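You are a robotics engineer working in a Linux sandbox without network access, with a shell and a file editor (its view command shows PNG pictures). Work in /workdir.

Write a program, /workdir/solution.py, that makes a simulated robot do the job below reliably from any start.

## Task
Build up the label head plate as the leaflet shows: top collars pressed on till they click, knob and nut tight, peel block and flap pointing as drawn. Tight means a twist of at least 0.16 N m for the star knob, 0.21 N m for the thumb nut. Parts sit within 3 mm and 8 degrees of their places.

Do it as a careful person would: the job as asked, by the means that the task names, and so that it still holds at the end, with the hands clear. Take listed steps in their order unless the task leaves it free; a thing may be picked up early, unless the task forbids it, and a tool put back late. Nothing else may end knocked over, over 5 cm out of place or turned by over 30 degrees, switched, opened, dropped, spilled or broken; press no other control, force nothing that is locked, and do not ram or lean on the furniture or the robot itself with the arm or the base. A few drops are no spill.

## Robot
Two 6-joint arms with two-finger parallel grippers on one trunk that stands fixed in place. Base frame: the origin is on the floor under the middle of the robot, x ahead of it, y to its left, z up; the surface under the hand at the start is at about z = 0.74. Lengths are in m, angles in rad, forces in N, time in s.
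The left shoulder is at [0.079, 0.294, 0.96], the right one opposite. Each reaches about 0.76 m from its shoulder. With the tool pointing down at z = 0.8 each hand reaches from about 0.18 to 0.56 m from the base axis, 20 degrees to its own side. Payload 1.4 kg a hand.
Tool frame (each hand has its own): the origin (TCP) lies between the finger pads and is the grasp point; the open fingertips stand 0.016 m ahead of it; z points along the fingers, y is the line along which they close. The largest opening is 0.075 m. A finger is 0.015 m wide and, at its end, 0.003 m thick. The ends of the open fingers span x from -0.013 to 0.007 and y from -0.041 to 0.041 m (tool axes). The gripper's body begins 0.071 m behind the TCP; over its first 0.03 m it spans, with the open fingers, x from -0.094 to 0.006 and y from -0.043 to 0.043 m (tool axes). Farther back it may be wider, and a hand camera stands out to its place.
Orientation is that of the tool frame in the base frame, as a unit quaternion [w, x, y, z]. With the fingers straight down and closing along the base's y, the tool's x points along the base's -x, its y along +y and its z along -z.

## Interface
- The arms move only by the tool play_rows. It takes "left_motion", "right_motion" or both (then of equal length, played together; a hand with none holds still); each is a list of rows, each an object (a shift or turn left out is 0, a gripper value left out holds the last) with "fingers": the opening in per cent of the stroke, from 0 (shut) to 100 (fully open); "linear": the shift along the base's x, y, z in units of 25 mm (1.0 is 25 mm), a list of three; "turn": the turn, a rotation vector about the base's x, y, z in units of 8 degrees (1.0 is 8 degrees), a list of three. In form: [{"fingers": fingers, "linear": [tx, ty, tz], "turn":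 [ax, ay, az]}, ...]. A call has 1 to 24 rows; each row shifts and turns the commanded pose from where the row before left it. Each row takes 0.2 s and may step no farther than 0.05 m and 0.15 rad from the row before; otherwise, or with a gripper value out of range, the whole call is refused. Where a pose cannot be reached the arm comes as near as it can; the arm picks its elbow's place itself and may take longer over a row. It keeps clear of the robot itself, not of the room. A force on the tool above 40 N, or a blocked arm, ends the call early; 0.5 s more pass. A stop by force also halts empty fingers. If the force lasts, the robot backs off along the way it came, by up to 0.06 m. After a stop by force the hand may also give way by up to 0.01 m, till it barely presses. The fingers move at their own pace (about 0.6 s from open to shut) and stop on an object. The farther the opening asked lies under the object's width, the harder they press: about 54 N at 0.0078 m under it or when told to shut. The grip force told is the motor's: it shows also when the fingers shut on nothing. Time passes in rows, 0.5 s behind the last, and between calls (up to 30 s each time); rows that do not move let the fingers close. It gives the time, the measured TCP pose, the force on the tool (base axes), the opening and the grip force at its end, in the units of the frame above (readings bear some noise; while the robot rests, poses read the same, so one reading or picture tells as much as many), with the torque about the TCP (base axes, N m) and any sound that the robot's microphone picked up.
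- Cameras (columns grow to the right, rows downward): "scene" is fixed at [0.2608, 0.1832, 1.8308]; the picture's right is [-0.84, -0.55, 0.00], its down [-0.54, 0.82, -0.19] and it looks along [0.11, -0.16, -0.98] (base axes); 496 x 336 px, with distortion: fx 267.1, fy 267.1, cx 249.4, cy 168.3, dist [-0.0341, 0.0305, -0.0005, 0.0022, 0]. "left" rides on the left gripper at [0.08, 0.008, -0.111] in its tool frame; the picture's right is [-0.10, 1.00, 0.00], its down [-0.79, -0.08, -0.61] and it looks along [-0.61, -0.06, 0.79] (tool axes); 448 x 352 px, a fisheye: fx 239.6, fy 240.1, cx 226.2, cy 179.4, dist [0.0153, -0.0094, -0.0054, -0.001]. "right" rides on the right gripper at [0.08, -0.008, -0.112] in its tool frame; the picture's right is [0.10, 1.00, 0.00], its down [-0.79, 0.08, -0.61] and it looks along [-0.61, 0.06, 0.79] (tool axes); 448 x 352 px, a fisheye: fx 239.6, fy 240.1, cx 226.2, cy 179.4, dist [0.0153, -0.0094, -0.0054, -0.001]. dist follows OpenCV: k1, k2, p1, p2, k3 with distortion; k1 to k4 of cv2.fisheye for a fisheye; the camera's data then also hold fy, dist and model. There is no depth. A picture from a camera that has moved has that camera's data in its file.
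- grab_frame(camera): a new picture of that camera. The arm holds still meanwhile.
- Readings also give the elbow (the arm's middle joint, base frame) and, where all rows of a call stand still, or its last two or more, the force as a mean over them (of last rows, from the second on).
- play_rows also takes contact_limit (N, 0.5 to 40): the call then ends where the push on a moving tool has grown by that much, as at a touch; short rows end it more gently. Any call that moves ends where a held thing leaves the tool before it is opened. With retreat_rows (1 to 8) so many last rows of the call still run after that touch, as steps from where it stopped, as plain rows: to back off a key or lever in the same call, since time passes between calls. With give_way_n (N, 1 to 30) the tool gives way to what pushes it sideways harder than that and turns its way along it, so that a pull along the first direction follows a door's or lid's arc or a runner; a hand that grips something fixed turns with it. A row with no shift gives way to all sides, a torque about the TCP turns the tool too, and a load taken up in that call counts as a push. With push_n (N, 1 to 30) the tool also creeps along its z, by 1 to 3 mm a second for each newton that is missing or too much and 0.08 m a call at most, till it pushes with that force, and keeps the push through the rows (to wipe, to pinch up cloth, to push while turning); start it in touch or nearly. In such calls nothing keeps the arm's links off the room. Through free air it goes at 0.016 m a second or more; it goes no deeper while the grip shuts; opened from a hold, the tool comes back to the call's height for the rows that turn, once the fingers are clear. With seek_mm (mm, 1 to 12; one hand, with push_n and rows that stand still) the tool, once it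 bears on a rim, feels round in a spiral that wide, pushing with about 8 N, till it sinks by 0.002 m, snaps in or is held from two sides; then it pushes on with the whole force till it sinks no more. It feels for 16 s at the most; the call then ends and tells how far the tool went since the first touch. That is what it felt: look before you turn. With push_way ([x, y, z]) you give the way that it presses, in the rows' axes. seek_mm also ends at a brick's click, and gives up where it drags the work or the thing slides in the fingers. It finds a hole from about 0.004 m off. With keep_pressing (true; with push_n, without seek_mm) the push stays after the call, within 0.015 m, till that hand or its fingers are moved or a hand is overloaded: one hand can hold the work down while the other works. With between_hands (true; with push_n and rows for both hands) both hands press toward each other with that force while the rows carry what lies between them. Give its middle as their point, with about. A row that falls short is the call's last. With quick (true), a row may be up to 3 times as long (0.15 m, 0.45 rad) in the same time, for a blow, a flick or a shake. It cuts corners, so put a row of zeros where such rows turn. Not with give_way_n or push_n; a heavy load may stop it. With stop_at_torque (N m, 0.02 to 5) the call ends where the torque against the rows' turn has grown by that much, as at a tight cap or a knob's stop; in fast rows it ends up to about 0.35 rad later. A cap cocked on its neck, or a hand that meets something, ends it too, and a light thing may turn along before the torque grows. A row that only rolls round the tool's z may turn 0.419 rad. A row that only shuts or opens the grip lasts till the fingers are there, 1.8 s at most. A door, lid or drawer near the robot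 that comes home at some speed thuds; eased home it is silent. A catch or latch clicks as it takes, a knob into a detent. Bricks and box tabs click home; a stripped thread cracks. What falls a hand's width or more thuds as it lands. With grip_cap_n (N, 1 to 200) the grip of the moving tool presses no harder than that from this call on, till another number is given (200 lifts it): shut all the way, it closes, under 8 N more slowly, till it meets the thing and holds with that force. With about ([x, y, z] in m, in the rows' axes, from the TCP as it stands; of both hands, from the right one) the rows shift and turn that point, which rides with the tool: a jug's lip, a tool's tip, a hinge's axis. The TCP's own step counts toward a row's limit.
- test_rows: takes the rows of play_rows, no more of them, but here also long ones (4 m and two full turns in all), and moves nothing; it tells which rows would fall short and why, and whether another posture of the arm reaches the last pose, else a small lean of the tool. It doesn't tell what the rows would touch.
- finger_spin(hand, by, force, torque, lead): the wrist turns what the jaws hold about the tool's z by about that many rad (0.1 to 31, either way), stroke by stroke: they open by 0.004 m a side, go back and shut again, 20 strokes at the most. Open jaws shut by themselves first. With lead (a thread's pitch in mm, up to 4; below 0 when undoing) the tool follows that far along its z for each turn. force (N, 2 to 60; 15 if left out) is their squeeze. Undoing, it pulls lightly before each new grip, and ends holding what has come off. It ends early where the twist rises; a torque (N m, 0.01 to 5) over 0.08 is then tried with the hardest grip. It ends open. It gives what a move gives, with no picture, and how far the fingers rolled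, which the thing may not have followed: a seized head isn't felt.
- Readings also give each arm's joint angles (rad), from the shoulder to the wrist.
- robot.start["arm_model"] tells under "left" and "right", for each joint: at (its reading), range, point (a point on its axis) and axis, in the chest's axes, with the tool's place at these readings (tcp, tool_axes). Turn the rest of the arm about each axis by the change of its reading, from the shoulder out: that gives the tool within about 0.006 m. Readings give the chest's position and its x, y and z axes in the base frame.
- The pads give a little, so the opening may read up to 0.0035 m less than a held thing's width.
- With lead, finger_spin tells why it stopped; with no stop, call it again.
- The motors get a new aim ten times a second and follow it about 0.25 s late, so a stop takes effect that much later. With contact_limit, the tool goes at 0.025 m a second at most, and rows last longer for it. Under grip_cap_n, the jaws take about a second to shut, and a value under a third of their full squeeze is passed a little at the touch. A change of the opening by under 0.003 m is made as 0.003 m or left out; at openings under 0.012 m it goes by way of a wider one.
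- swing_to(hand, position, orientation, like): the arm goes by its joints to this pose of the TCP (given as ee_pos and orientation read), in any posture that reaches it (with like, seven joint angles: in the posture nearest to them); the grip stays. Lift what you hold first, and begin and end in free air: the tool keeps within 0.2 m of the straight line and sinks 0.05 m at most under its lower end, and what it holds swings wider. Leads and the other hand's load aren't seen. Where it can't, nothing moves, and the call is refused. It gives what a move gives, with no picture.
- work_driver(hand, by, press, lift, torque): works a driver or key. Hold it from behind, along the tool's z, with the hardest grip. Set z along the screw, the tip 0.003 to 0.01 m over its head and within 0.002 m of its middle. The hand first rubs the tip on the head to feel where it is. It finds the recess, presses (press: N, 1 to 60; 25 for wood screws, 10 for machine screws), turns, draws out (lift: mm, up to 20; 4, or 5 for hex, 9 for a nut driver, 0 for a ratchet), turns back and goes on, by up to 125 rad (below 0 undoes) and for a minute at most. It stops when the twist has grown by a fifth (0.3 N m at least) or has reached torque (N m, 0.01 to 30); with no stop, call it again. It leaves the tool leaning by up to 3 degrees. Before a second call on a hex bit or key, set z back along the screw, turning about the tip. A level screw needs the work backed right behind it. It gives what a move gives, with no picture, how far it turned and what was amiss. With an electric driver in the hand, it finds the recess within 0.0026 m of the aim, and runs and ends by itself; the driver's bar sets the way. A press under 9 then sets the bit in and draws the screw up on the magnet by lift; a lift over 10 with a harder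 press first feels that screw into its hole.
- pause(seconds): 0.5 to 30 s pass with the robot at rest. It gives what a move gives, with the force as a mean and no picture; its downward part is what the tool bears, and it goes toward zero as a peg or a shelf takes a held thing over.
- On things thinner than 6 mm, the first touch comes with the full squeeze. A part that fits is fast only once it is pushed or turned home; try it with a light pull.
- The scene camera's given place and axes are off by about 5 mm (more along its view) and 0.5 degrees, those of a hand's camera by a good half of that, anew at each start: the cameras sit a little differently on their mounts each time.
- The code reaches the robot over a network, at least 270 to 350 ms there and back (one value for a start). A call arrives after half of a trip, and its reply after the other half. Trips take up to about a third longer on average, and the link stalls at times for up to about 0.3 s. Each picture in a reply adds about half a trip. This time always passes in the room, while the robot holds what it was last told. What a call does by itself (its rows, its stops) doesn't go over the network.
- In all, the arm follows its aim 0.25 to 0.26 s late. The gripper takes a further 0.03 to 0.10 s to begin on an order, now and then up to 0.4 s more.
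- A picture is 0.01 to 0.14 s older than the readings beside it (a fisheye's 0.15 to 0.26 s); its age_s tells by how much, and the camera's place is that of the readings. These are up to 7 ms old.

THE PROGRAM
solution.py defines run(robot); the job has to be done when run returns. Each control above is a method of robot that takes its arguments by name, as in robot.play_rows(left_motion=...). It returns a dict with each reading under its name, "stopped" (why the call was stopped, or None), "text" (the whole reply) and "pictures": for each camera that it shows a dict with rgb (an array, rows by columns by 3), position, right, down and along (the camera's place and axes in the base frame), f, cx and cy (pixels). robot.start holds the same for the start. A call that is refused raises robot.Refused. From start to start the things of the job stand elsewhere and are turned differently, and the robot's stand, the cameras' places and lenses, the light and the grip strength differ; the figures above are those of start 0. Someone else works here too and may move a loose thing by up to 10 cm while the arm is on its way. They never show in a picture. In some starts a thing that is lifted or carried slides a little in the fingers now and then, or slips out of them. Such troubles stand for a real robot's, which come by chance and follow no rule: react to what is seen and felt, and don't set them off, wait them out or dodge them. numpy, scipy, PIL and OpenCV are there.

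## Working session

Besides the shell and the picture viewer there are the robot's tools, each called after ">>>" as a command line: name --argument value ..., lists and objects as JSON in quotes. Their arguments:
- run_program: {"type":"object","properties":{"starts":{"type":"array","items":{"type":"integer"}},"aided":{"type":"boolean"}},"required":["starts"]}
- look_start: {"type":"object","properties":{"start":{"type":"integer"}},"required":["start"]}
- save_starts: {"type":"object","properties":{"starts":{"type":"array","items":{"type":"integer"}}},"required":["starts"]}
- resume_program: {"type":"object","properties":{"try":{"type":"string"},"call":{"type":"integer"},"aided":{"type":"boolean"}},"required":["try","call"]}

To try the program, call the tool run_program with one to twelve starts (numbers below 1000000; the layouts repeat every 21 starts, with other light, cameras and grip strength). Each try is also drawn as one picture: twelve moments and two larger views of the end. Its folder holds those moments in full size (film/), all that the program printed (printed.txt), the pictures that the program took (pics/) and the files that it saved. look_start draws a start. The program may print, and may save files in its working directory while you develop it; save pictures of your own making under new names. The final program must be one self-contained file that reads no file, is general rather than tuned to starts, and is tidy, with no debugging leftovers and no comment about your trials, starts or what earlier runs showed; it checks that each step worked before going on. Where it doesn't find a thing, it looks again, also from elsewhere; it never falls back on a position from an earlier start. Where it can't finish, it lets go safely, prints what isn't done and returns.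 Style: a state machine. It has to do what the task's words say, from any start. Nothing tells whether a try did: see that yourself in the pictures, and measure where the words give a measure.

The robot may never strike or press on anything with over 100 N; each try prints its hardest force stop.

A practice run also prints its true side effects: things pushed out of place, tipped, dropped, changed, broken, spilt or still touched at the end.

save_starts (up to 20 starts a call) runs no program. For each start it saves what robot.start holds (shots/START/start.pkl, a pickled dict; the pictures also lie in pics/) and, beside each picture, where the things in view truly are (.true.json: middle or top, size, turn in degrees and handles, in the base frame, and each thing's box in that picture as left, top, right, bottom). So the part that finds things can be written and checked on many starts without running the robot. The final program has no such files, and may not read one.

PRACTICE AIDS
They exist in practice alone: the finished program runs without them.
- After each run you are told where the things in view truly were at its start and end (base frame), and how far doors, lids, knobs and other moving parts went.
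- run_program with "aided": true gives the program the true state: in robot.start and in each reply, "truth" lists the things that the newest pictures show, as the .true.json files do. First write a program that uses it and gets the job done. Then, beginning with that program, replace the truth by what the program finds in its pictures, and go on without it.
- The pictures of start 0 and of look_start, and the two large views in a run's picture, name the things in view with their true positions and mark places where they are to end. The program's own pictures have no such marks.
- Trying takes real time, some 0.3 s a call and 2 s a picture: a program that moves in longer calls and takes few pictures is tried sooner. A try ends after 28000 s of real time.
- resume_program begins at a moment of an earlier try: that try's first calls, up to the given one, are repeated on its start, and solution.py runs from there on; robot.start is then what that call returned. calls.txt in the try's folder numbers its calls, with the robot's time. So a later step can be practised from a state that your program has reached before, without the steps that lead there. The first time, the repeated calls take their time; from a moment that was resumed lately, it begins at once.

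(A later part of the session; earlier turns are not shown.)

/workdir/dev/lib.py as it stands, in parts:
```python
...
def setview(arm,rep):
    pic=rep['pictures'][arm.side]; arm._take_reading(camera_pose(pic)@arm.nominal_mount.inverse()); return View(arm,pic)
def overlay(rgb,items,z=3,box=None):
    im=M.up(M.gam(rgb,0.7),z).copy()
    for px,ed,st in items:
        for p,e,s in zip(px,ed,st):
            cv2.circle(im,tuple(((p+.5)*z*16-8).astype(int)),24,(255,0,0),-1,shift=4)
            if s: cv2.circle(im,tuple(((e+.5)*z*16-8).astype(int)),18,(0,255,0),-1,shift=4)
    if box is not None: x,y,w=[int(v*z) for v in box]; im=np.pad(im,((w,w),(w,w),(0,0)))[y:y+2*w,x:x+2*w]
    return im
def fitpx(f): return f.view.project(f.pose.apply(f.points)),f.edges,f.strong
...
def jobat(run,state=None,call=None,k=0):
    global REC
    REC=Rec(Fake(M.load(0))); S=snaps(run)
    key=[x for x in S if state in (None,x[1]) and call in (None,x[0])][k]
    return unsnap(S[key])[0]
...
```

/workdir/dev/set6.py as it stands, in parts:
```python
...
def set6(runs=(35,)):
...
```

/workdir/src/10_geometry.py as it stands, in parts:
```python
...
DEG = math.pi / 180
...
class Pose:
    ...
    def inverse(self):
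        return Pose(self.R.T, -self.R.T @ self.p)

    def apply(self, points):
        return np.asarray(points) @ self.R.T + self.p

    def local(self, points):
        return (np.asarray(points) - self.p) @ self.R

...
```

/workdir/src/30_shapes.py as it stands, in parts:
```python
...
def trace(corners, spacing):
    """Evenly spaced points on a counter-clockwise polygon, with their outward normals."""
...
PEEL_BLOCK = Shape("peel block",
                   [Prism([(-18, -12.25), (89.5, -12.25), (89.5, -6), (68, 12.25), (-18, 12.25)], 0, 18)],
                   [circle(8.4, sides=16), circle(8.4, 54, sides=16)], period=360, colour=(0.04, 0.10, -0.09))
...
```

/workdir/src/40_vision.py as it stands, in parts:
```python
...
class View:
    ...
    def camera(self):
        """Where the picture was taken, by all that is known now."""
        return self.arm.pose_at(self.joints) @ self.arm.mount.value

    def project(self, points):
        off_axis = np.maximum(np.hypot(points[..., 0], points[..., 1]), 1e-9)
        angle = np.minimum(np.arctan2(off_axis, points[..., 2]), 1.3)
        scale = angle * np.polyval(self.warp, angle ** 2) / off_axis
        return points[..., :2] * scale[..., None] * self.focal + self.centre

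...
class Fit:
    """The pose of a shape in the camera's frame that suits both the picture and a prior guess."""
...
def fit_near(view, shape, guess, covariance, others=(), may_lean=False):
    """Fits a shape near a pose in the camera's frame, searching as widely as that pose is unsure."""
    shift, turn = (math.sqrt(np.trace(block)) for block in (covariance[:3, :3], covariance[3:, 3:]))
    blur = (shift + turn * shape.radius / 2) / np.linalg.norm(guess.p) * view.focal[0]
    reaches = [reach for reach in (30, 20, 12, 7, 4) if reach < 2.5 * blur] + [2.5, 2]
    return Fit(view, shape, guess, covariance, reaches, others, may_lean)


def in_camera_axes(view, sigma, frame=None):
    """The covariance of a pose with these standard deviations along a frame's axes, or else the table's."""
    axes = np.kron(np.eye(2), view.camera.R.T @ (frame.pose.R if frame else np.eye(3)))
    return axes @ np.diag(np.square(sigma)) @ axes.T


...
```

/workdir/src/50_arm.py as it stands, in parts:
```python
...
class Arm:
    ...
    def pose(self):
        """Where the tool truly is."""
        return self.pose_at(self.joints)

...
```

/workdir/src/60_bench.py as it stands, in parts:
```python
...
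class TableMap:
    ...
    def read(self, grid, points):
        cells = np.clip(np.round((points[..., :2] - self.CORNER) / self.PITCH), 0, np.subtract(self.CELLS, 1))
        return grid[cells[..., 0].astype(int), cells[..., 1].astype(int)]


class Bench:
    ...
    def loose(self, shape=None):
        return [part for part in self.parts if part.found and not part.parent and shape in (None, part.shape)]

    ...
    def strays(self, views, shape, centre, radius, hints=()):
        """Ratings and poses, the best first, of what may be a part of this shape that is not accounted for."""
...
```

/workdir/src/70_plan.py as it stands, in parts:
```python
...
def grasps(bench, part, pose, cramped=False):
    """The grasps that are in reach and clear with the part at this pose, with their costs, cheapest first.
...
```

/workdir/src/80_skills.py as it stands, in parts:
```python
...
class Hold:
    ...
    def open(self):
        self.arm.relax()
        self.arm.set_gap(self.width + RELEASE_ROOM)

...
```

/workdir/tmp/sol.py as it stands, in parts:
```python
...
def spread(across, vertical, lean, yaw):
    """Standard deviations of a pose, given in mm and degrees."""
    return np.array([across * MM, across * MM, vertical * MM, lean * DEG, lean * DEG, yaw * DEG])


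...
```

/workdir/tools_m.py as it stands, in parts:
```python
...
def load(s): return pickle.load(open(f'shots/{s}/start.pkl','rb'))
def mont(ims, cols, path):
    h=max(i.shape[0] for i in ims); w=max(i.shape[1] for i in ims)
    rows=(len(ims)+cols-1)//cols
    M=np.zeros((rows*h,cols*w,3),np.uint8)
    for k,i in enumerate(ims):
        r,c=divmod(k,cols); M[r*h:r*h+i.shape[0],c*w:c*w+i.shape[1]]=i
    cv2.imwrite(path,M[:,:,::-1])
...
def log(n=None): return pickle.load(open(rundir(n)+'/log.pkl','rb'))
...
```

```bash
cd /workdir && cat dev/calls.py; python dev/calls.py 36_27 378 397; python dev/calls.py 36_32 423 434; grep -h " press \|heard snap" runs/036_*/trace.txt runs/034_*/trace.txt | awk '{print $3,$4}' | sort | uniq -c
```

```text
exec(open('dev/lib.py').read())
run=sys.argv[1]; a,b=map(int,sys.argv[2:4]); L=M.log(run); base=min(k[0] for k in snaps(run))
for i in range(a,b+1):
    n,k,r=L[i-base]
    if n=='grab_frame': continue
    side='left' if 'left_motion' in k else 'right'; rows=k.get(side+'_motion',[])
    lin=np.sum([x['linear'] for x in rows],0)*25; tr=np.sum([x['turn'] for x in rows],0)*8
    print(i,len(rows),'f%s'%[round(x['fingers']*.75) for x in rows if 'fingers' in x],lin.round(0),tr.round(0),'->',(np.array(r[side+'_ee_pos'])*1e3).round(0),(np.array(r[side+'_joint angles'])[[0,1,3,4,5,6]]/DEG).round(0),'F',np.round(r[side+'_ft_force'],0),'M',r[side+'_moment'],'g%.1f'%(r[side+'_finger_gap']*1e3),(r['stopped'] or '')[:140])
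    if len(sys.argv)>4: print('    ',r['text'][:int(sys.argv[4])].replace('\n',' '))
379 24 f[] [-17.  12. -33.] [ 3.  4. -0.] -> [405.  30. 822.] [ 38.  27. 113.   8.  89.  -6.] F [ 1. -1.  3.] M [-0.03, 0.12, -0.02] g20.1 
380 8 f[] [ 1.  1. -0.] [-0.  0.  0.] -> [406.  31. 822.] [ 38.  27. 113.   8.  89.  -6.] F [-1.  0.  3.] M [-0.04, -0.07, 0.06] g20.1 
381 8 f[] [-11.   9. -18.] [2. 2. 0.] -> [405.  32. 821.] [ 38.  27. 113.   8.  89.  -6.] F [-2.  1. 11.] M [0.03, -0.01, 0.02] g20.1 
382 10 f[] [-29.  23. -25.] [5. 6. 0.] -> [403.  32. 820.] [ 38.  27. 113.   8.  89.  -6.] F [-2.  1. 20.] M [-0.14, -0.06, -0.04] g20.1 
383 9 f[] [-19.  15. -13.] [3. 4. 0.] -> [401.  33. 817.] [ 38.  27. 113.   8.  89.  -6.] F [-3.  1. 21.] M [-0.13, -0.05, -0.04] g20.1 
384 9 f[] [-19.  15. -11.] [ 3.  4. -0.] -> [398.  35. 812.] [ 38.  28. 113.   8.  89.  -6.] F [-1.  1. 26.] M [-0.11, -0.07, -0.01] g20.1 
385 8 f[] [-15.  12.  -7.] [ 3.  3. -0.] -> [398.  36. 811.] [ 38.  28. 113.   9.  89.  -6.] F [-2.  0. 30.] M [-0.19, -0.25, 0.02] g20.1 
386 8 f[] [-15.  13.  -6.] [ 3.  3. -0.] -> [398.  36. 811.] [ 38.  28. 113.   9.  89.  -6.] F [-2.  0. 32.] M [-0.24, -0.27, -0.03] g20.1 
387 10 f[] [116. -95.  83.] [-21. -25.  -1.] -> [405.  30. 822.] [ 38.  27. 112.   8.  89.  -6.] F [-3.  3.  5.] M [-0.12, -0.09, 0.0] g20.1 
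389 9 f[] [-18.  16. -22.] [3. 4. 0.] -> [405.  31. 821.] [ 38.  27. 112.   8.  89.  -6.] F [ 0. -0. 10.] M [0.0, 0.08, -0.03] g20.1 
390 10 f[] [-29.  23. -25.] [5. 6. 0.] -> [403.  32. 819.] [ 38.  27. 112.   8.  89.  -6.] F [-2.  2. 18.] M [-0.12, -0.01, 0.01] g20.1 
391 9 f[] [-19.  15. -13.] [3. 4. 0.] -> [401.  33. 817.] [ 38.  28. 113.   8.  89.  -6.] F [-4.  3. 23.] M [-0.18, -0.09, -0.03] g20.1 
392 9 f[] [-19.  15. -11.] [ 3.  4. -0.] -> [398.  35. 812.] [ 38.  28. 113.   9.  89.  -6.] F [ 0. -0. 26.] M [-0.08, -0.08, -0.03] g20.1 
393 8 f[] [-15.  12.  -7.] [ 3.  3. -0.] -> [398.  35. 811.] [ 38.  28. 113.   9.  89.  -6.] F [-0.  1. 30.] M [-0.25, -0.21, -0.01] g20.1 
394 8 f[] [-15.  13.  -6.] [ 3.  3. -0.] -> [405.  30. 821.] [ 38.  27. 112.   8.  89.  -6.] F [-0.  2.  5.] M [0.02, 0.0, 0.05] g20.1 stopped in row 7 (left hand): the arm was blocked; the commanded pose is now the measured one
395 9 f[] [ 0.  0. 15.] [ 0.  0. -0.] -> [405.  31. 822.] [ 38.  27. 112.   8.  89.  -6.] F [ 1. -0. -6.] M [-0.16, -0.15, 0.05] g20.1 
396 9 f[] [ -0.  -0. -15.] [-0. -0.  0.] -> [405.  30. 822.] [ 38.  27. 112.   8.  89.  -6.] F [-0. -0.  3.] M [0.08, 0.09, 0.05] g20.1 
397 2 f[33] [-0. -0. -0.] [-0.  0. -0.] -> [405.  31. 821.] [ 38.  27. 112.   8.  89.  -6.] F [-0. -1.  2.] M [-0.03, -0.07, 0.07] g32.3 
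423 24 f[] [-14.  16. -30.] [4. 3. 0.] -> [299.  12. 816.] [ 51.  17. 128.   4.  93.   7.] F [ 1. -0.  1.] M [-0.04, -0.02, -0.05] g20.3 
424 8 f[] [ 1.  1. -0.] [-0.  0.  0.] -> [299.  12. 816.] [ 51.  17. 128.   4.  93.   7.] F [-0.  0.  2.] M [-0.12, -0.06, -0.06] g20.3 
425 8 f[] [ -8.  10. -15.] [ 2.  2. -0.] -> [299.  12. 816.] [ 51.  18. 128.   4.  93.   7.] F [-0.  2. 10.] M [0.03, 0.03, -0.01] g20.3 
426 10 f[] [-23.  28. -20.] [ 6.  5. -0.] -> [298.  14. 814.] [ 51.  18. 128.   4.  94.   7.] F [-2.  2. 14.] M [-0.03, -0.02, -0.01] g20.3 
429 10 f[] [-20.  24. -25.] [ 5.  5. -0.] -> [298.  13. 814.] [ 51.  18. 128.   4.  94.   7.] F [ 0.  1. 16.] M [-0.05, 0.01, -0.04] g20.3 
430 9 f[] [ 0.  0. 15.] [-0.  0. -0.] -> [298.  14. 815.] [ 51.  17. 128.   4.  94.   7.] F [ 3. -4.  2.] M [-0.15, -0.07, -0.01] g20.3 
431 9 f[] [ -0.  -0. -15.] [ 0. -0. -0.] -> [298.  14. 815.] [ 51.  17. 128.   4.  94.   7.] F [ 0. -0. 16.] M [-0.04, 0.0, 0.0] g20.3 
432 2 f[33] [-0. -0.  0.] [-0.  0. -0.] -> [297.  16. 812.] [ 51.  18. 129.   3.  94.   7.] F [-1.  2. 13.] M [-0.07, -0.01, 0.0] g32.0 
433 10 f[] [-1.  3. 47.] [ 0. -0.  0.] -> [258.  66. 818.] [ 51.  14. 128.  22.  94.   7.] F [-1.  1. -1.] M [0.02, -0.03, -0.01] g32.4 
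     36 heard snap
      4 press 0.0
     34 press 1.0
```

```bash
cd /workdir && python - <<'E'
import pickle,glob,re,collections,numpy as np
for d in sorted(glob.glob('runs/036_*')+glob.glob('runs/034_*')+glob.glob('runs/031_*')):
    L=pickle.load(open(d+'/log.pkl','rb')); out=[]
    P=[int(l.split()[0]) for l in open(d+'/trace.txt') if ' PRESS ' in l]
    for i,(n,k,r) in enumerate(L):
        if 'snap' in str(r.get('heard')):
            side='left' if 'left_motion' in k else 'right'
            p=max([x for x in P if x<i] or [0]); prev=L[i-1][2].get(side+'_ft_force',[0,0,0])
            out.append('%d(%.0f-%.0f)'%(i-p,prev[2],r[side+'_ft_force'][2]))
    print(d[5:],out)
L=pickle.load(open('runs/036_start32/log.pkl','rb')); print(L[426][2]['text'][-700:]); print([k for k in L[426][2]])
E
```

```text
031_start14 ['3(16-21)', '3(17-20)', '3(17-22)']
031_start15 ['3(15-21)', '3(16-22)', '4(22-25)']
031_start16 ['3(16-18)', '3(16-21)', '3(17-19)']
031_start17 ['3(17-20)', '3(17-21)', '3(18-21)']
031_start18 ['3(16-21)', '3(19-21)', '3(18-21)']
031_start19 ['4(19-23)', '3(17-21)', '4(21-24)']
034_start23 ['3(16-20)', '3(16-21)', '4(21-25)']
034_start24 ['4(21-23)', '3(18-20)', '3(16-19)']
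034_start26 ['3(18-22)', '3(18-22)', '3(16-22)']
034_start39 ['3(18-21)', '3(17-22)', '3(16-21)']
036_start27 ['3(18-21)', '3(17-21)', '31(0-3)']
036_start28 ['4(20-24)', '3(15-19)', '3(16-20)']
036_start30 ['3(16-21)', '3(17-20)', '3(16-20)']
036_start31 ['3(14-17)', '3(16-21)', '3(17-20)']
036_start32 ['3(17-22)', '4(16-13)', '3(17-20)']
036_start34 ['3(17-20)', '3(16-19)', '3(16-21)']
036_start35 ['3(15-20)', '4(19-24)', '3(16-19)']
036_start75 ['3(16-20)', '3(15-20)', '3(17-20)']
[0.892, 0.307, 0.0, 2.234, 0.066, 1.632, 0.117]
left_elbow: [0.123, 0.2218, 1.212]
left hand out of reach, approached as far as the arm can: row 4 (row 4: the arm would meet the robot's body; short by 0.005 m and 0.017 rad)
right_ee_pos: [0.1768, -0.5497, 0.9532]
right_orientation: [-0.011, 0.532, 0.847, -0.014]
right_ft_force: [0.7, -0.4, 0.1]
right_moment: [0.0, -0.04, 0.0]
right_finger_gap: 0.0745
right_grasp_force: 0.1
right_joint angles: [-1.114, 0.188, 0.0, 1.726, 1.23, 1.606, 0.007]
right_elbow: [0.091, -0.3619, 1.219]
left joints allow a turn about the tool's z of: [1.222, 0.0]
chest position: [-0.0, 0.0001, 0.96]
chest axes: [[1.0, 0.0, 0.0002], [0.0, 1.0, 0.0], [-0.0002, 0.0, 1.0]]
['stopped', 'text', 't', 'left_ee_pos', 'left_orientation', 'left_ft_force', 'left_moment', 'left_finger_gap', 'left_grasp_force', 'left_joint angles', 'left_elbow', 'left hand out of reach, approached as far as the arm can', 'right_ee_pos', 'right_orientation', 'right_ft_force', 'right_moment', 'right_finger_gap', 'right_grasp_force', 'right_joint angles', 'right_elbow', "left joints allow a turn about the tool's z of", 'chest position', 'chest axes', 'truth', 'pictures']
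```

```bash
cd /workdir && grep -n "stock\|odd" runs/036_start32/trace.txt | head -12 | cut -c1-170; cat > tmp/a.py <<'E'
exec(open('dev/lib.py').read())
job=jobat('36_32','CHOOSE',676); b=job.bench
for p in b.loose(): print(p.shape.name,p.pose.p*1e3,p.pose.yaw/DEG,len(grasps(b,p,p.pose)))
L=M.log('36_32'); rgb=list(L[53][2]['pictures'].values())[0]; arm=b.arms[0]
v=setview(arm,L[53][2]); p=b.loose(PEEL_BLOCK)[0]
f=fit_near(v,PEEL_BLOCK,v.camera.inverse()@p.pose,in_camera_axes(v,spread(4,1.5,0,5))); print(f.quality,f.colour_miss,f.share)
M.mont([overlay(rgb['rgb'],[fitpx(f)],2.2)],1,'tmp/a.png')
E
python tmp/a.py
```

```text
16:  45  108   stock flar clar
18:  48  116   stock flar flar clar
20:  51  123   stock flar flar clar
22:  53  131   stock flar flar clar peck
23:  53  131     odd peel block [ 212.6 -312.4  740. ] err[-300.8   85.5   -4. ] yaw173.5 lean0/0
25:  56  138   stock flar flar clar drer clsc peck flap
26:  56  138     odd peel block [ 212.9 -312.7  740. ] err[-300.4   85.2   -4. ] yaw173.5 lean0/0
28:  59  146   stock flar flar clar drer clsc stob peck thut flap
29:  59  146     odd peel block [ 213.  -312.4  740. ] err[-300.4   85.5   -4. ] yaw173.5 lean0/0
31:  62  154   stock flar flar clar drer clsc stob peck thut flap
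32:  62  154     odd peel block [ 213.1 -312.4  740. ] err[-300.2   85.5   -4. ] yaw173.5 lean0/0
34:  67  169   stock flar flar flar guer guer clar drer clsc stob peck thut flap
peel block [ 215.04 -315.75  740.01] 89.75553955109412 0
thumb nut [ 594.83 -525.2   743.98] 0.21377443655025585 26
flap [ 583.41 -398.19  744.  ] -83.10315411746599 16
0.7599999999999999 0.43143547568893204 0.786096256684492
```

View /workdir/tmp/a.png

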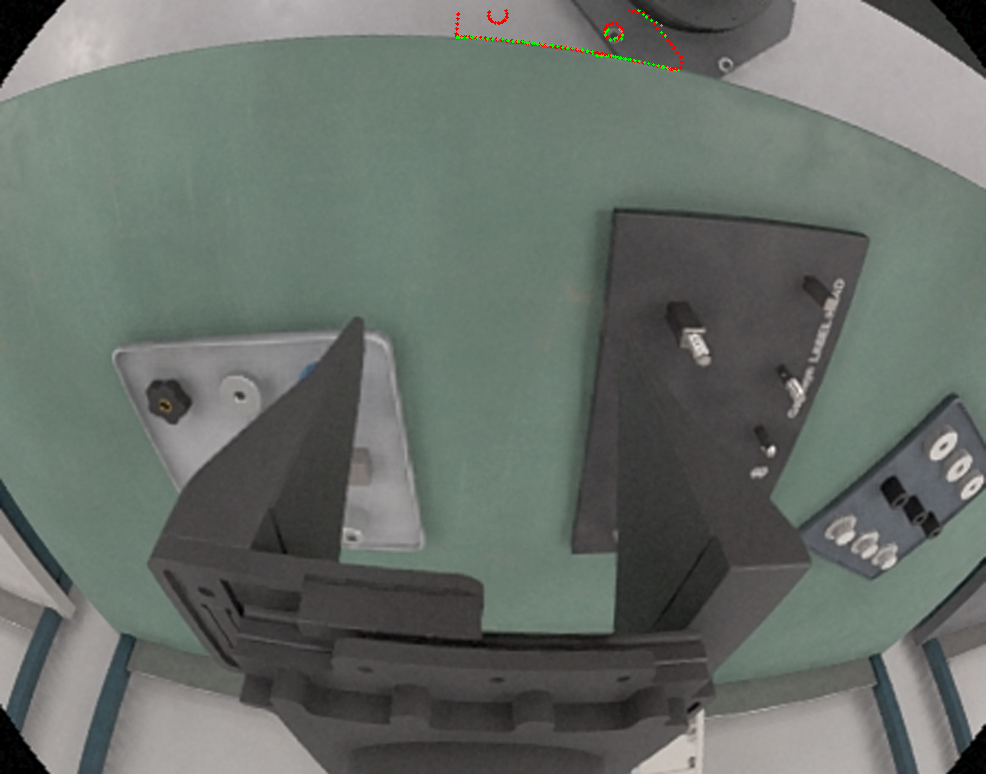

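```bash
cd /workdir && for d in runs/036_* runs/034_* runs/031_*; do echo $d $(grep " odd " $d/trace.txt | awk '{print $4,$6,$7,$8}' | tr -d '[]' | awk '{printf "%s:%d,%d\n",$1,$2/20,$3/20}' | sort | uniq -c | tr '\n' ' '); done; cat > tmp/a.py <<'E'
exec(open('dev/lib.py').read())
for s in (27,28,30,31,32,34,35,75):
    job=jobat('36_%d'%s,'CHOOSE'); m=job.bench.map; n=m.bare.sum(1); x=m.CORNER[0]+np.arange(160)*m.PITCH
    print(s,x[n>0][0],x[n>20][0],x[n>100][0],x[n>20][-1],(job.bench.arms[0].stand.value.p*1e3))
E
python tmp/a.py
```

```text
runs/036_start27
runs/036_start28
runs/036_start30
runs/036_start31
runs/036_start32 5 peel:10,-15
runs/036_start34 1 clamp:21,13 1 clip-on:27,16
runs/036_start35
runs/036_start75
runs/034_start23
runs/034_start24 1 clip-on:28,8 3 clip-on:29,5 2 flat:23,0 1 guide:26,4 1 peel:18,-20
runs/034_start26
runs/034_start39
runs/031_start14
runs/031_start15
runs/031_start16
runs/031_start17
runs/031_start18
runs/031_start19
27 0.060000000000000005 0.22500000000000003 0.22999999999999998 0.79 [ 2.8  -3.69 -0.76]
28 0.060000000000000005 0.115 0.12000000000000001 0.7100000000000001 [ 4.22 -3.9  -4.22]
30 0.085 0.21500000000000002 0.22000000000000003 0.755 [10.29 -3.94 -2.36]
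31 0.055 0.095 0.125 0.7200000000000001 [-7.96  0.29  3.57]
32 0.060000000000000005 0.22500000000000003 0.22500000000000003 0.7500000000000001 [13.36 -4.27 -2.11]
34 0.060000000000000005 0.10500000000000001 0.265 0.81 [ 3.29 -5.52  0.64]
35 0.05 0.07500000000000001 0.12000000000000001 0.7100000000000001 [ 4.95 -6.2  -3.04]
75 0.065 0.085 0.12000000000000001 0.7100000000000001 [10.73 -5.17 -4.63]
```

```bash
cd /workdir && cat > tmp/a.py <<'E'
exec(open('dev/lib.py').read()); exec(open('dev/set6.py').read()); Fit.__init__=_fit
ims=[]
for run,c,job,sh,x,V,aim,off,txt in set6((36,)):
    if run!='36_32' or c not in (800,): continue
    b=job.bench; R=b.strays(V[3:]+V[:3],sh,np.array([.264,-.137,.77]),.03); print(txt,[(round(r,2),p.apply(sh.middle)*1e3,p.lean/DEG) for r,p in R[:2]])
    pose=R[0][1]; near=[t for t in (b.plate,*b.parts) if t.found and (t is b.plate or np.linalg.norm(t.pose.p-pose.p)<.1)]
    for v in V:
        f=Fit(v,sh,v.camera.inverse()@pose,in_camera_axes(v,spread(1,1,1,1)),[2.5,2],near,True); print(f.quality,f.share,f.count,f.colour_miss if f.count>11 else '')
        px=v.project(v.camera.local(pose.apply(sh.middle)))
        ims.append(overlay(v.image.astype(np.uint8),[fitpx(f)] if f.count>=12 else [],2.4,(*px,90)))
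M.mont(ims,3,'tmp/a.png')
E
python tmp/a.py
```

```text
0.69[ 263.7 -136.8 774.6] l82 0.68[ 264. -137.8 772.1] l98 [(np.float64(0.68), array([ 263.53, -137.01,  775.18]), 81.80977100487344), (np.float64(0.68), array([ 263.57, -135.29,  774.13]), 82.28529137300285)]
0.6885245901639344 1.0 122 1.0065444804994594
0.324585635359116 0.9899497487437185 197 0.3122973714673454
0.8011204481792716 1.0 189 1.37151318337619
0.7540983606557377 1.0 122 1.0567484883198888
0.3337874659400545 1.0 199 0.276418598285439
0.5336134453781514 1.0 189 1.1937252235240599
```

View /workdir/tmp/a.png

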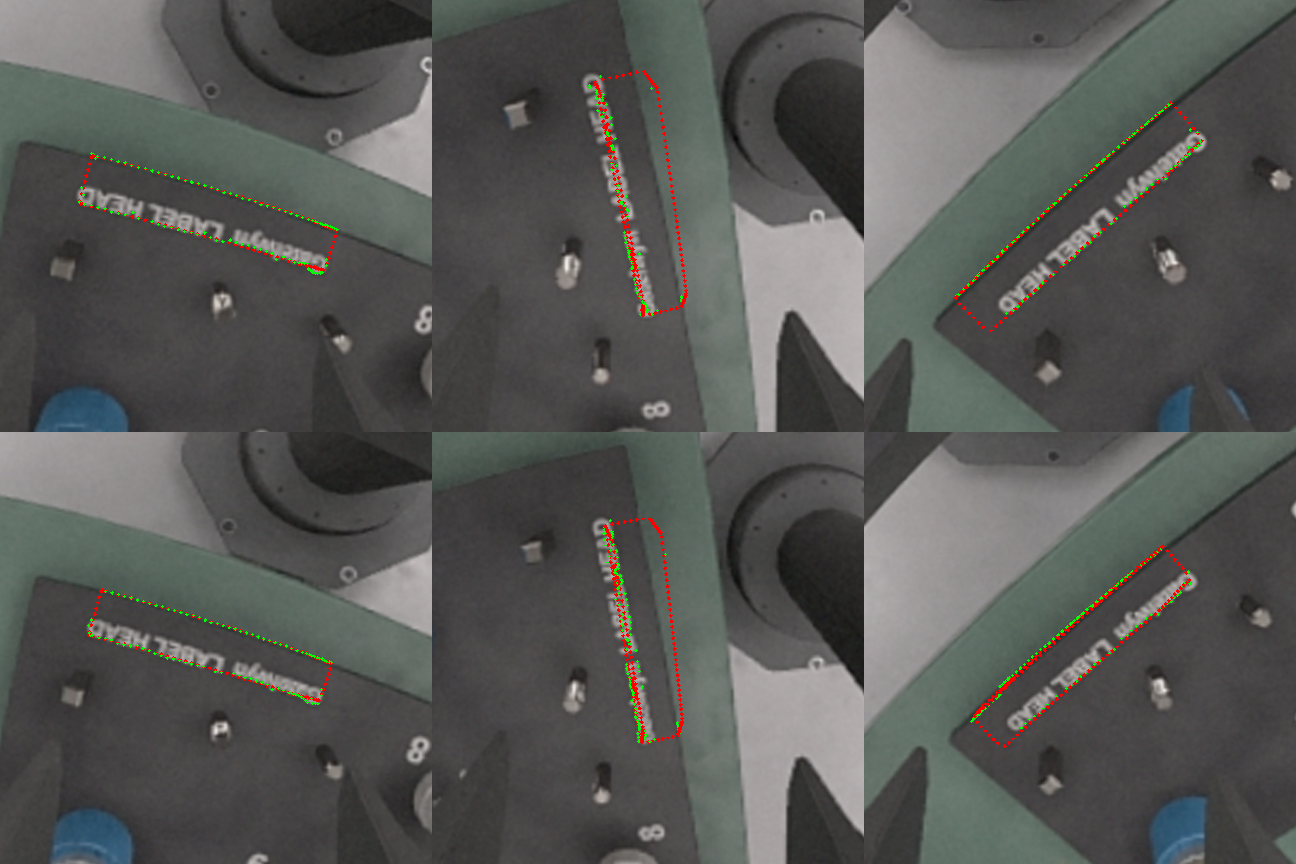

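```bash
cd /workdir && wc -l src/*.py && cat src/00_head.py src/10_geometry.py src/20_belief.py
```

```text
    13 src/00_head.py
   181 src/10_geometry.py
   119 src/20_belief.py
   243 src/30_shapes.py
   382 src/40_vision.py
   188 src/50_arm.py
   260 src/60_bench.py
   276 src/70_plan.py
   185 src/80_skills.py
   352 src/90_job.py
  2199 total
"""Builds up the label head plate in the order of its leaflet."""

import collections
import enum
import itertools
import math

import cv2
import numpy as np
from scipy.ndimage import gaussian_filter1d
from scipy.spatial import ConvexHull
from scipy.spatial.transform import Rotation

# ----------------------------------------------------------------------------------------------
# Geometry
# ----------------------------------------------------------------------------------------------

MM = 0.001
DEG = math.pi / 180
UP = np.array([0.0, 0.0, 1.0])
TOOL_DOWN = np.diag([-1.0, 1.0, -1.0])


def rotation(vector):
    return cv2.Rodrigues(np.asarray(vector, float))[0]


def rotation_vector(matrix):
    return Rotation.from_matrix(matrix).as_rotvec()


def wrap(angle, period=2 * math.pi):
    return (angle + period / 2) % period - period / 2


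def unit(vectors):
    return vectors / np.maximum(np.linalg.norm(vectors, axis=-1, keepdims=True), 1e-12)


def direction(angle):
    return np.array([math.cos(angle), math.sin(angle), 0.0])


def bearing(vector):
    return math.atan2(vector[1], vector[0])


def angle_between(first, second):
    return math.acos(np.clip(unit(first) @ unit(second), -1, 1))


class Pose:
    """A rigid placement: rotation matrix R and position p."""

    def __init__(self, R, p):
        self.R, self.p = np.array(R, float), np.array(p, float)

    @classmethod
    def level(cls, position, yaw=0.0):
        return cls(rotation(UP * yaw), position)

    @classmethod
    def tool(cls, position, heading, tilt=0.0):
        """Fingers down, their tips leaning by tilt towards heading, the camera on the other side."""
        return cls(rotation(UP * heading) @ rotation([0, -tilt, 0]) @ TOOL_DOWN, position)

    def __matmul__(self, other):
        return Pose(self.R @ other.R, self.R @ other.p + self.p)

    def inverse(self):
        return Pose(self.R.T, -self.R.T @ self.p)

    def apply(self, points):
        return np.asarray(points) @ self.R.T + self.p

    def local(self, points):
        return (np.asarray(points) - self.p) @ self.R

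    def shifted(self, shift):
        return Pose(self.R, self.p + shift)

    def raised(self, height):
        return self.shifted(UP * height)

    def turned(self, point, angle):
        """Turned about the vertical through the point."""
        return Pose.level(point, angle) @ self.shifted(-point)

    def nudged(self, twist):
        return Pose(rotation(twist[3:]) @ self.R, self.p + twist[:3])

    def twist_to(self, other):
        return np.r_[other.p - self.p, rotation_vector(other.R @ self.R.T)]

    @property
    def yaw(self):
        return bearing(self.R[:, 0])

    @property
    def lean(self):
        return angle_between(self.R[:, 2], UP)


class Solid:
    """A convex volume around the given corners."""

    def __init__(self, corners):
        self.corners = np.asarray(corners, float)
        planes = np.unique(ConvexHull(self.corners).equations.round(6), axis=0)
        self.normals, self.offsets = planes[:, :3], planes[:, 3]

    def distance(self, points):
        """A lower bound of each point's distance; negative inside."""
        return (points @ self.normals.T + self.offsets).max(axis=-1)

    def hides(self, eye, points, margin):
        """Whether the volume, grown by margin, lies between the eye and each point."""
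        start = self.normals @ eye + self.offsets - margin
        slope = (points - eye) @ self.normals.T
        crossing = -start / np.where(np.abs(slope) < 1e-12, 1e-12, slope)
        enter = np.where(slope < 0, crossing, 0.0).max(axis=-1)
        leave = np.where(slope >= 0, crossing, 1.0).min(axis=-1)
        return np.maximum(enter, 0.0) < np.minimum(leave, 1.0)


class Chain:
    """Nominal kinematics of one arm: a turret, three parallel pitch joints, a yaw and a roll."""

    JOINTS = [0, 1, 3, 4, 5, 6]

    def __init__(self, model, chest):
        self.zero = np.array(model["at"])[self.JOINTS]
        self.limits = np.array(model["range"])[self.JOINTS]
        self.points = chest.apply(np.array(model["point"])[self.JOINTS])
        self.axes = unit(np.array(model["axis"])[self.JOINTS] @ chest.R.T)
        axes = Rotation.from_matrix(np.array(model["tool_axes"]).T).as_matrix()
        self.tool = chest @ Pose(axes, model["tcp"])
        self.base = self.points[0]
        self.outward = np.cross(self.axes[1], UP)
        wrist = self.points[5] + self.axes[5] * ((self.points[4] - self.points[5]) @ self.axes[5])
        self.wrist_in_tool = self.tool.local(wrist)
        flat = [complex((p - self.base) @ self.outward, p[2]) for p in (*self.points[1:4], wrist)]
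        self.shoulder = flat[0]
        self.links = np.diff(flat)
        self.wrist_zero = self._wrist_angles(self.tool.R, self.outward)

    def frames(self, joints):
        """The tool's pose, and each joint's point and axis."""
        link, points, axes = Pose(np.eye(3), np.zeros(3)), [], []
        for point, axis, angle in zip(self.points, self.axes, joints - self.zero):
            points.append(link.apply(point))
            axes.append(link.R @ axis)
            turn = rotation(axis * angle)
            link = link @ Pose(turn, point - turn @ point)
        return link @ self.tool, np.array(points), np.array(axes)

    def forward(self, joints):
        return self.frames(joints)[0]

    @staticmethod
    def _wrist_angles(R, outward):
        """Pitch, sideways swing and roll of the tool relative to the arm's plane."""
        across = np.cross(UP, outward)
        along = R[:, 2]
        return np.array([math.atan2(along @ outward, -along[2]),
                         math.asin(np.clip(along @ across, -1, 1)),
                         math.atan2(R[:, 0] @ across, R[:, 1] @ across)])

    def solve(self, pose):
        """Elbow-up joint angles for a pose, and the stretch that is left (below 0: out of reach)."""
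        wrist = pose.apply(self.wrist_in_tool) - self.base * [1, 1, 0]
        outward = unit(wrist * [1, 1, 0])
        pitch, swing, roll = self._wrist_angles(pose.R, outward) - self.wrist_zero
        span = complex(wrist @ outward, wrist[2]) - self.shoulder - self.links[2] * np.exp(1j * pitch)
        upper, fore = np.abs(self.links[:2])
        spare = upper + fore - abs(span)
        rise = math.acos(np.clip((upper ** 2 + abs(span) ** 2 - fore ** 2) / (2 * upper * abs(span)), -1, 1))
        upper_link = span / abs(span) * np.exp(1j * rise) * upper
        first = np.angle(upper_link / self.links[0])
        second = np.angle((span - upper_link) / self.links[1])
        signs = np.sign([self.axes[0] @ UP, -1, -1, -1, self.axes[4] @ self.outward,
                         self.axes[5] @ self.tool.R[:, 2]])
        change = [wrap(bearing(outward) - bearing(self.outward)), first, second - first, pitch - second,
                  swing, roll]
        joints = self.zero + signs * change
        joints[5] = wrap(joints[5])
        return joints, spare

    def limited(self, joints):
        return np.clip(joints, self.limits[:, 0] + 2.5 * DEG, self.limits[:, 1] - 2.5 * DEG)

    def room(self, joints):
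        """The least angle to a joint's stop."""
        return min((joints - self.limits[:, 0]).min(), (self.limits[:, 1] - joints).min())


# ----------------------------------------------------------------------------------------------
# Belief: one Kalman filter over the arms' calibration and the poses of all things
# ----------------------------------------------------------------------------------------------

def spread(across, vertical, lean, yaw):
    """Standard deviations of a pose, given in mm and degrees."""
    return np.array([across * MM, across * MM, vertical * MM, lean * DEG, lean * DEG, yaw * DEG])


class Variable:
    """Six numbers of the belief: a Pose or a vector."""

    def __init__(self, value, slot):
        self.value, self.slot = value, slot

    def set(self, origin, change):
        self.value = origin.nudged(change) if isinstance(origin, Pose) else origin + change


class Belief:
    def __init__(self):
        self.variables = []
        self.covariance = np.zeros((0, 0))

    def new(self, value, sigma):
        size = len(self.covariance)
        variable = Variable(value, slice(size, size + 6))
        self.variables.append(variable)
        self.covariance = np.pad(self.covariance, (0, 6))
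        self.loosen(variable, sigma)
        return variable

    def loosen(self, variable, sigma):
        self.covariance[variable.slot, variable.slot] += np.diag(np.square(sigma))

    def fade(self, variable, kept, sigma):
        """Keeps only a share of each number's past; the rest is new and unknown by sigma."""
        self.covariance[variable.slot] *= kept[:, None]
        self.covariance[:, variable.slot] *= kept
        self.loosen(variable, sigma * np.sqrt(1 - kept ** 2))

    def reset(self, variable, value, sigma):
        variable.value = value
        self.fade(variable, np.zeros(6), sigma)

    def redefine(self, variable, function, inputs):
        """Makes the variable stand for a pose that is a function of other variables."""
        jacobian = self.jacobian(function, inputs)
        variable.value = function()
        self.covariance[variable.slot] = jacobian @ self.covariance
        self.covariance[:, variable.slot] = self.covariance @ jacobian.T

    def jacobian(self, function, inputs, step=1e-5):
        jacobian, pose = np.zeros((6, len(self.covariance))), function()
        for variable in inputs:
            origin = variable.value
            for column, change in enumerate(np.eye(6) * step, variable.slot.start):
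                variable.set(origin, change)
                jacobian[:, column] = pose.twist_to(function()) / step
            variable.value = origin
        return jacobian

    def uncertainty(self, function, inputs):
        jacobian = self.jacobian(function, inputs)
        return jacobian @ self.covariance @ jacobian.T

    def fuse(self, function, inputs, measured, information, slope=np.zeros(6)):
        """Takes in a measurement of a pose, whose cost is quadratic in the twist from `measured`."""
        origins = [variable.value for variable in self.variables]
        change = np.zeros(len(self.covariance))
        for _ in range(2):
            jacobian = self.jacobian(function, inputs)
            shared = self.covariance @ jacobian.T
            gain = shared @ np.linalg.inv(np.eye(6) + information @ jacobian @ shared)
            change = -gain @ (slope + information @ (measured.twist_to(function()) - jacobian @ change))
            for variable, origin in zip(self.variables, origins):
                variable.set(origin, change[variable.slot])
        self.covariance -= gain @ information @ shared.T
        self.covariance = (self.covariance + self.covariance.T) / 2


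class Thing:
    """A rigid thing that stands free, sits on another thing or is held by an arm."""

    def __init__(self, shape, belief):
        self.shape, self.belief = shape, belief
        self.variable = belief.new(Pose.level(np.zeros(3)), np.zeros(6))
        self.parent = None
        self.found = False

    @property
    def pose(self):
        return self.parent.pose @ self.variable.value if self.parent else self.variable.value

    @property
    def inputs(self):
        return {self.variable} | (self.parent.inputs if self.parent else set())

    def put(self, pose, sigma, parent=None):
        self.parent, self.found = parent, True
        self.belief.reset(self.variable, pose, sigma)

    def attach(self, parent):
        """Hands the thing over to another parent, right where it is."""
        if parent:
            self.belief.redefine(self.variable, lambda: parent.pose.inverse() @ self.pose,
                                 self.inputs | parent.inputs)
        else:
            self.belief.redefine(self.variable, lambda: self.pose, self.inputs)
        self.parent = parent

    def loosen(self, sigma):
        self.belief.loosen(self.variable, sigma)

    def constrain(self, pose, sigma):
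        """Takes in what is known of the pose in the parent's frame; an infinite sigma leaves it open."""
        self.belief.fuse(lambda: self.variable.value, {self.variable}, pose, np.diag(1 / np.square(sigma)))
```

```bash
cd /workdir && cat src/50_arm.py
```

```text
# ----------------------------------------------------------------------------------------------
# Arms: true poses in, rows out
# ----------------------------------------------------------------------------------------------

STROKE = 0.075
ROW_SHIFT, ROW_TURN = 0.025, 8 * DEG
SETTLING_ROWS = 5
TRUNK_FRONT = 0.17
TRAVEL_HEIGHT = TABLE + 0.13
JOINT_STIFFNESS = np.array([80.0, 80.0, 80.0, 10.0, 10.0, 10.0])
JOINT_OFFSET = np.array([0.6, 0.8, 0.8, 3.0, 3.0, 3.0]) * DEG
JOINT_PLAY = np.array([0.13, 0.1, 0.12, 0.22, 0.16, 0.16]) * DEG


def eased(course, step=0.028):
    """Poses along course(0..1), one for each row, that start and end gently."""
    samples = [course(share) for share in np.linspace(0, 1, 9)]
    twists = np.array([a.twist_to(b) for a, b in zip(samples, samples[1:])])
    rows = 8 * max(np.linalg.norm(twists[:, :3], axis=1).max() / step,
                   np.linalg.norm(twists[:, 3:], axis=1).max() / 0.085)
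    shares = np.linspace(0, 1, math.ceil(rows + min(1.0, 5 * rows) + 1e-6) + 1)[1:]
    return [course(share) for share in shares ** 2 * (3 - 2 * shares)]


def line(start, goal, step=0.028):
    twist = start.twist_to(goal)
    return eased(lambda share: start.nudged(twist * share), step)


class Arm:
    def __init__(self, robot, side, belief):
        self.robot, self.side, self.belief = robot, side, belief
        start = robot.start
        chest = Pose(np.array(start["chest axes"]).T, start["chest position"])
        self.chain = Chain(start["arm_model"][side], chest)
        self.stand = belief.new(Pose.level(np.zeros(3)), spread(14, 6, 0.3, 0))
        self.offsets = belief.new(np.zeros(6), JOINT_OFFSET)
        self.play = belief.new(np.zeros(6), JOINT_PLAY)
        self.joints = self.chain.zero
        self.inward = -np.sign(self.chain.base[1])
        self.calibrated = self.parked = self.dropped = False
        self.sounds = []
        self._read(start)
        self.aim = self.reading
        self.nominal_mount = self.reading.inverse() @ camera_pose(start["pictures"][side])
        self.mount = belief.new(self.nominal_mount, spread(3, 3, 0.3, 0.3))
        self.inputs = {self.stand, self.offsets, self.play}
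        self.camera_inputs = self.inputs | {self.mount}

    def _read(self, reply):
        w, x, y, z = reply[self.side + "_orientation"]
        self._take_reading(Pose(Rotation.from_quat([x, y, z, w]).as_matrix(), reply[self.side + "_ee_pos"]))
        self.gap, self.squeeze = reply[self.side + "_finger_gap"], reply[self.side + "_grasp_force"]
        self.moment = np.array(reply[self.side + "_moment"])
        self.sounds.append(reply.get("heard", ""))
        return reply

    def _take_reading(self, reading):
        joints, _ = self.chain.solve(reading)
        kept = np.exp(-np.maximum(np.abs(joints - self.joints) / DEG - 0.15, 0.0) / 3)
        self.play.value = self.play.value * kept
        self.belief.fade(self.play, kept, JOINT_PLAY)
        self.reading, self.joints = reading, joints

    @property
    def pose(self):
        """Where the tool truly is."""
        return self.pose_at(self.joints)

    @property
    def camera(self):
        return self.pose @ self.mount.value

    @property
    def base(self):
        return self.stand.value.apply(self.chain.base) * [1, 1, 0]

    def azimuth(self, point):
        return bearing(point - self.base)

    def radius(self, points):
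        return np.linalg.norm((points - self.base)[..., :2], axis=-1)

    def pose_at(self, joints):
        return self.stand.value @ self.chain.forward(joints + self.offsets.value + self.play.value)

    def joints_for(self, pose):
        return self.chain.solve(self.stand.value.inverse() @ pose)[0] - self.offsets.value - self.play.value

    def spare(self, pose):
        """How much farther the arm could stretch at this pose; below 0 if it cannot take it."""
        joints, stretch = self.chain.solve(self.stand.value.inverse() @ pose)
        joints -= self.offsets.value
        if stretch < 0 or self.chain.room(joints) < 3 * DEG:
            return -1.0
        reading = self.chain.forward(joints)
        clear = reading.apply(np.r_[PALM.corners, HAND_CAMERA.corners])[:, 0].min() > TRUNK_FRONT
        return min(stretch, self.chain.solve(reading)[1]) if clear else -1.0

    def reaches(self, pose):
        return self.spare(pose) > 10 * MM

    def straining(self, pose, force):
        """The pose to aim at so that the soft joints, held at `pose`, push with this force."""
        joints = self.joints_for(pose)
        tool, points, axes = self.chain.frames(joints + self.offsets.value)
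        torques = (np.cross(tool.p - points, force) * axes).sum(axis=1)
        return self.pose_at(joints + torques / JOINT_STIFFNESS)

    def look(self):
        """A picture taken after the arm has come to rest."""
        for _ in range(4):
            before = self.reading
            picture = self.robot.grab_frame(camera=self.side)["pictures"][self.side]
            self._take_reading(camera_pose(picture) @ self.nominal_mount.inverse())
            if np.linalg.norm(self.reading.p - before.p) < 0.45 * MM:
                break
        return View(self, picture)

    def call(self, control, **arguments):
        """Tells whether the control ran to its end: nothing stopped it and no row fell short."""
        reply = self._read(getattr(self.robot, control)(**arguments))
        self.aim, self.dropped = self.reading, "left the tool" in (reply["stopped"] or "")
        return not reply["stopped"] and "out of reach" not in reply["text"]

    def play_twists(self, twists, gap=None, **options):
        rows = []
        for twist in twists:
            count = 1 + int(max(np.linalg.norm(twist[:3]) / 0.048, np.linalg.norm(twist[3:]) / 0.145))
            rows += [{"linear": (twist[:3] / count / ROW_SHIFT).tolist(),
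                      "turn": (twist[3:] / count / ROW_TURN).tolist()} for _ in range(count)]
        if gap is not None:
            rows[0]["fingers"] = float(np.clip(100 * gap / STROKE, 0, 100))
        return all(self.call("play_rows", **{self.side + "_motion": rows[first:first + 24]}, **options)
                   for first in range(0, len(rows), 24))

    def follow(self, poses, gap=None, heed=0.6, **options):
        """One row to each of the true poses. The next move makes up for the share `heed` of the miss."""
        aims = [self.aim] + [self.chain.forward(self.chain.limited(self.joints_for(pose))) for pose in poses]
        done = self.play_twists([a.twist_to(b) for a, b in zip(aims, aims[1:])], gap, **options)
        if done:
            self.aim = aims[-1].nudged(aims[-1].twist_to(self.reading) * heed)
        return done

    @property
    def target(self):
        """The true pose from which the next rows start."""
        return self.pose_at(self.chain.solve(self.aim)[0])

    def arc(self, start, goal):
        """A way by the joints that never sinks under the straight one."""
        first, last = self.joints_for(start), self.joints_for(goal)

        def course(share):
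            pose = self.pose_at(first + (last - first) * share)
            return pose.raised(max(0.0, start.p[2] + (goal.p[2] - start.p[2]) * share - pose.p[2]))

        return eased(course)

    def slide(self, goal, step=0.028, gap=None, **options):
        return self.follow(line(self.target, goal, step) + [goal] * SETTLING_ROWS, gap, **options)

    def travel(self, goal, gap=None):
        """Straight up, across, and down to the goal; after a stop once more, by way of a place farther out."""
        self.parked = False
        for detour in (0.0, 0.04):
            start = self.target
            lifted, above = (pose.raised(max(0.0, TRAVEL_HEIGHT - pose.p[2])) for pose in (start, goal))
            lifted = lifted.shifted([detour, 0, 0])
            way = line(start, lifted) + self.arc(lifted, above) + line(above, goal)
            if self.follow(way + [goal] * SETTLING_ROWS, gap) or self.dropped:
                break

    def park(self):
        if not self.parked:
            heading = -self.inward * 65 * DEG
            self.travel(Pose.tool(self.base + 0.28 * direction(heading) + UP * (TABLE + 0.21), heading))
            self.parked = True

    def relax(self):
        """Stops pushing: aims at where the tool is."""
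        if np.linalg.norm(self.target.twist_to(self.pose) / [1, 1, 1, 6, 6, 6]) > 6 * MM:
            self.follow(line(self.target, self.pose, 0.02), heed=0.0)

    def set_gap(self, gap):
        return self.follow([self.target] * 2, gap, heed=0.0)
```

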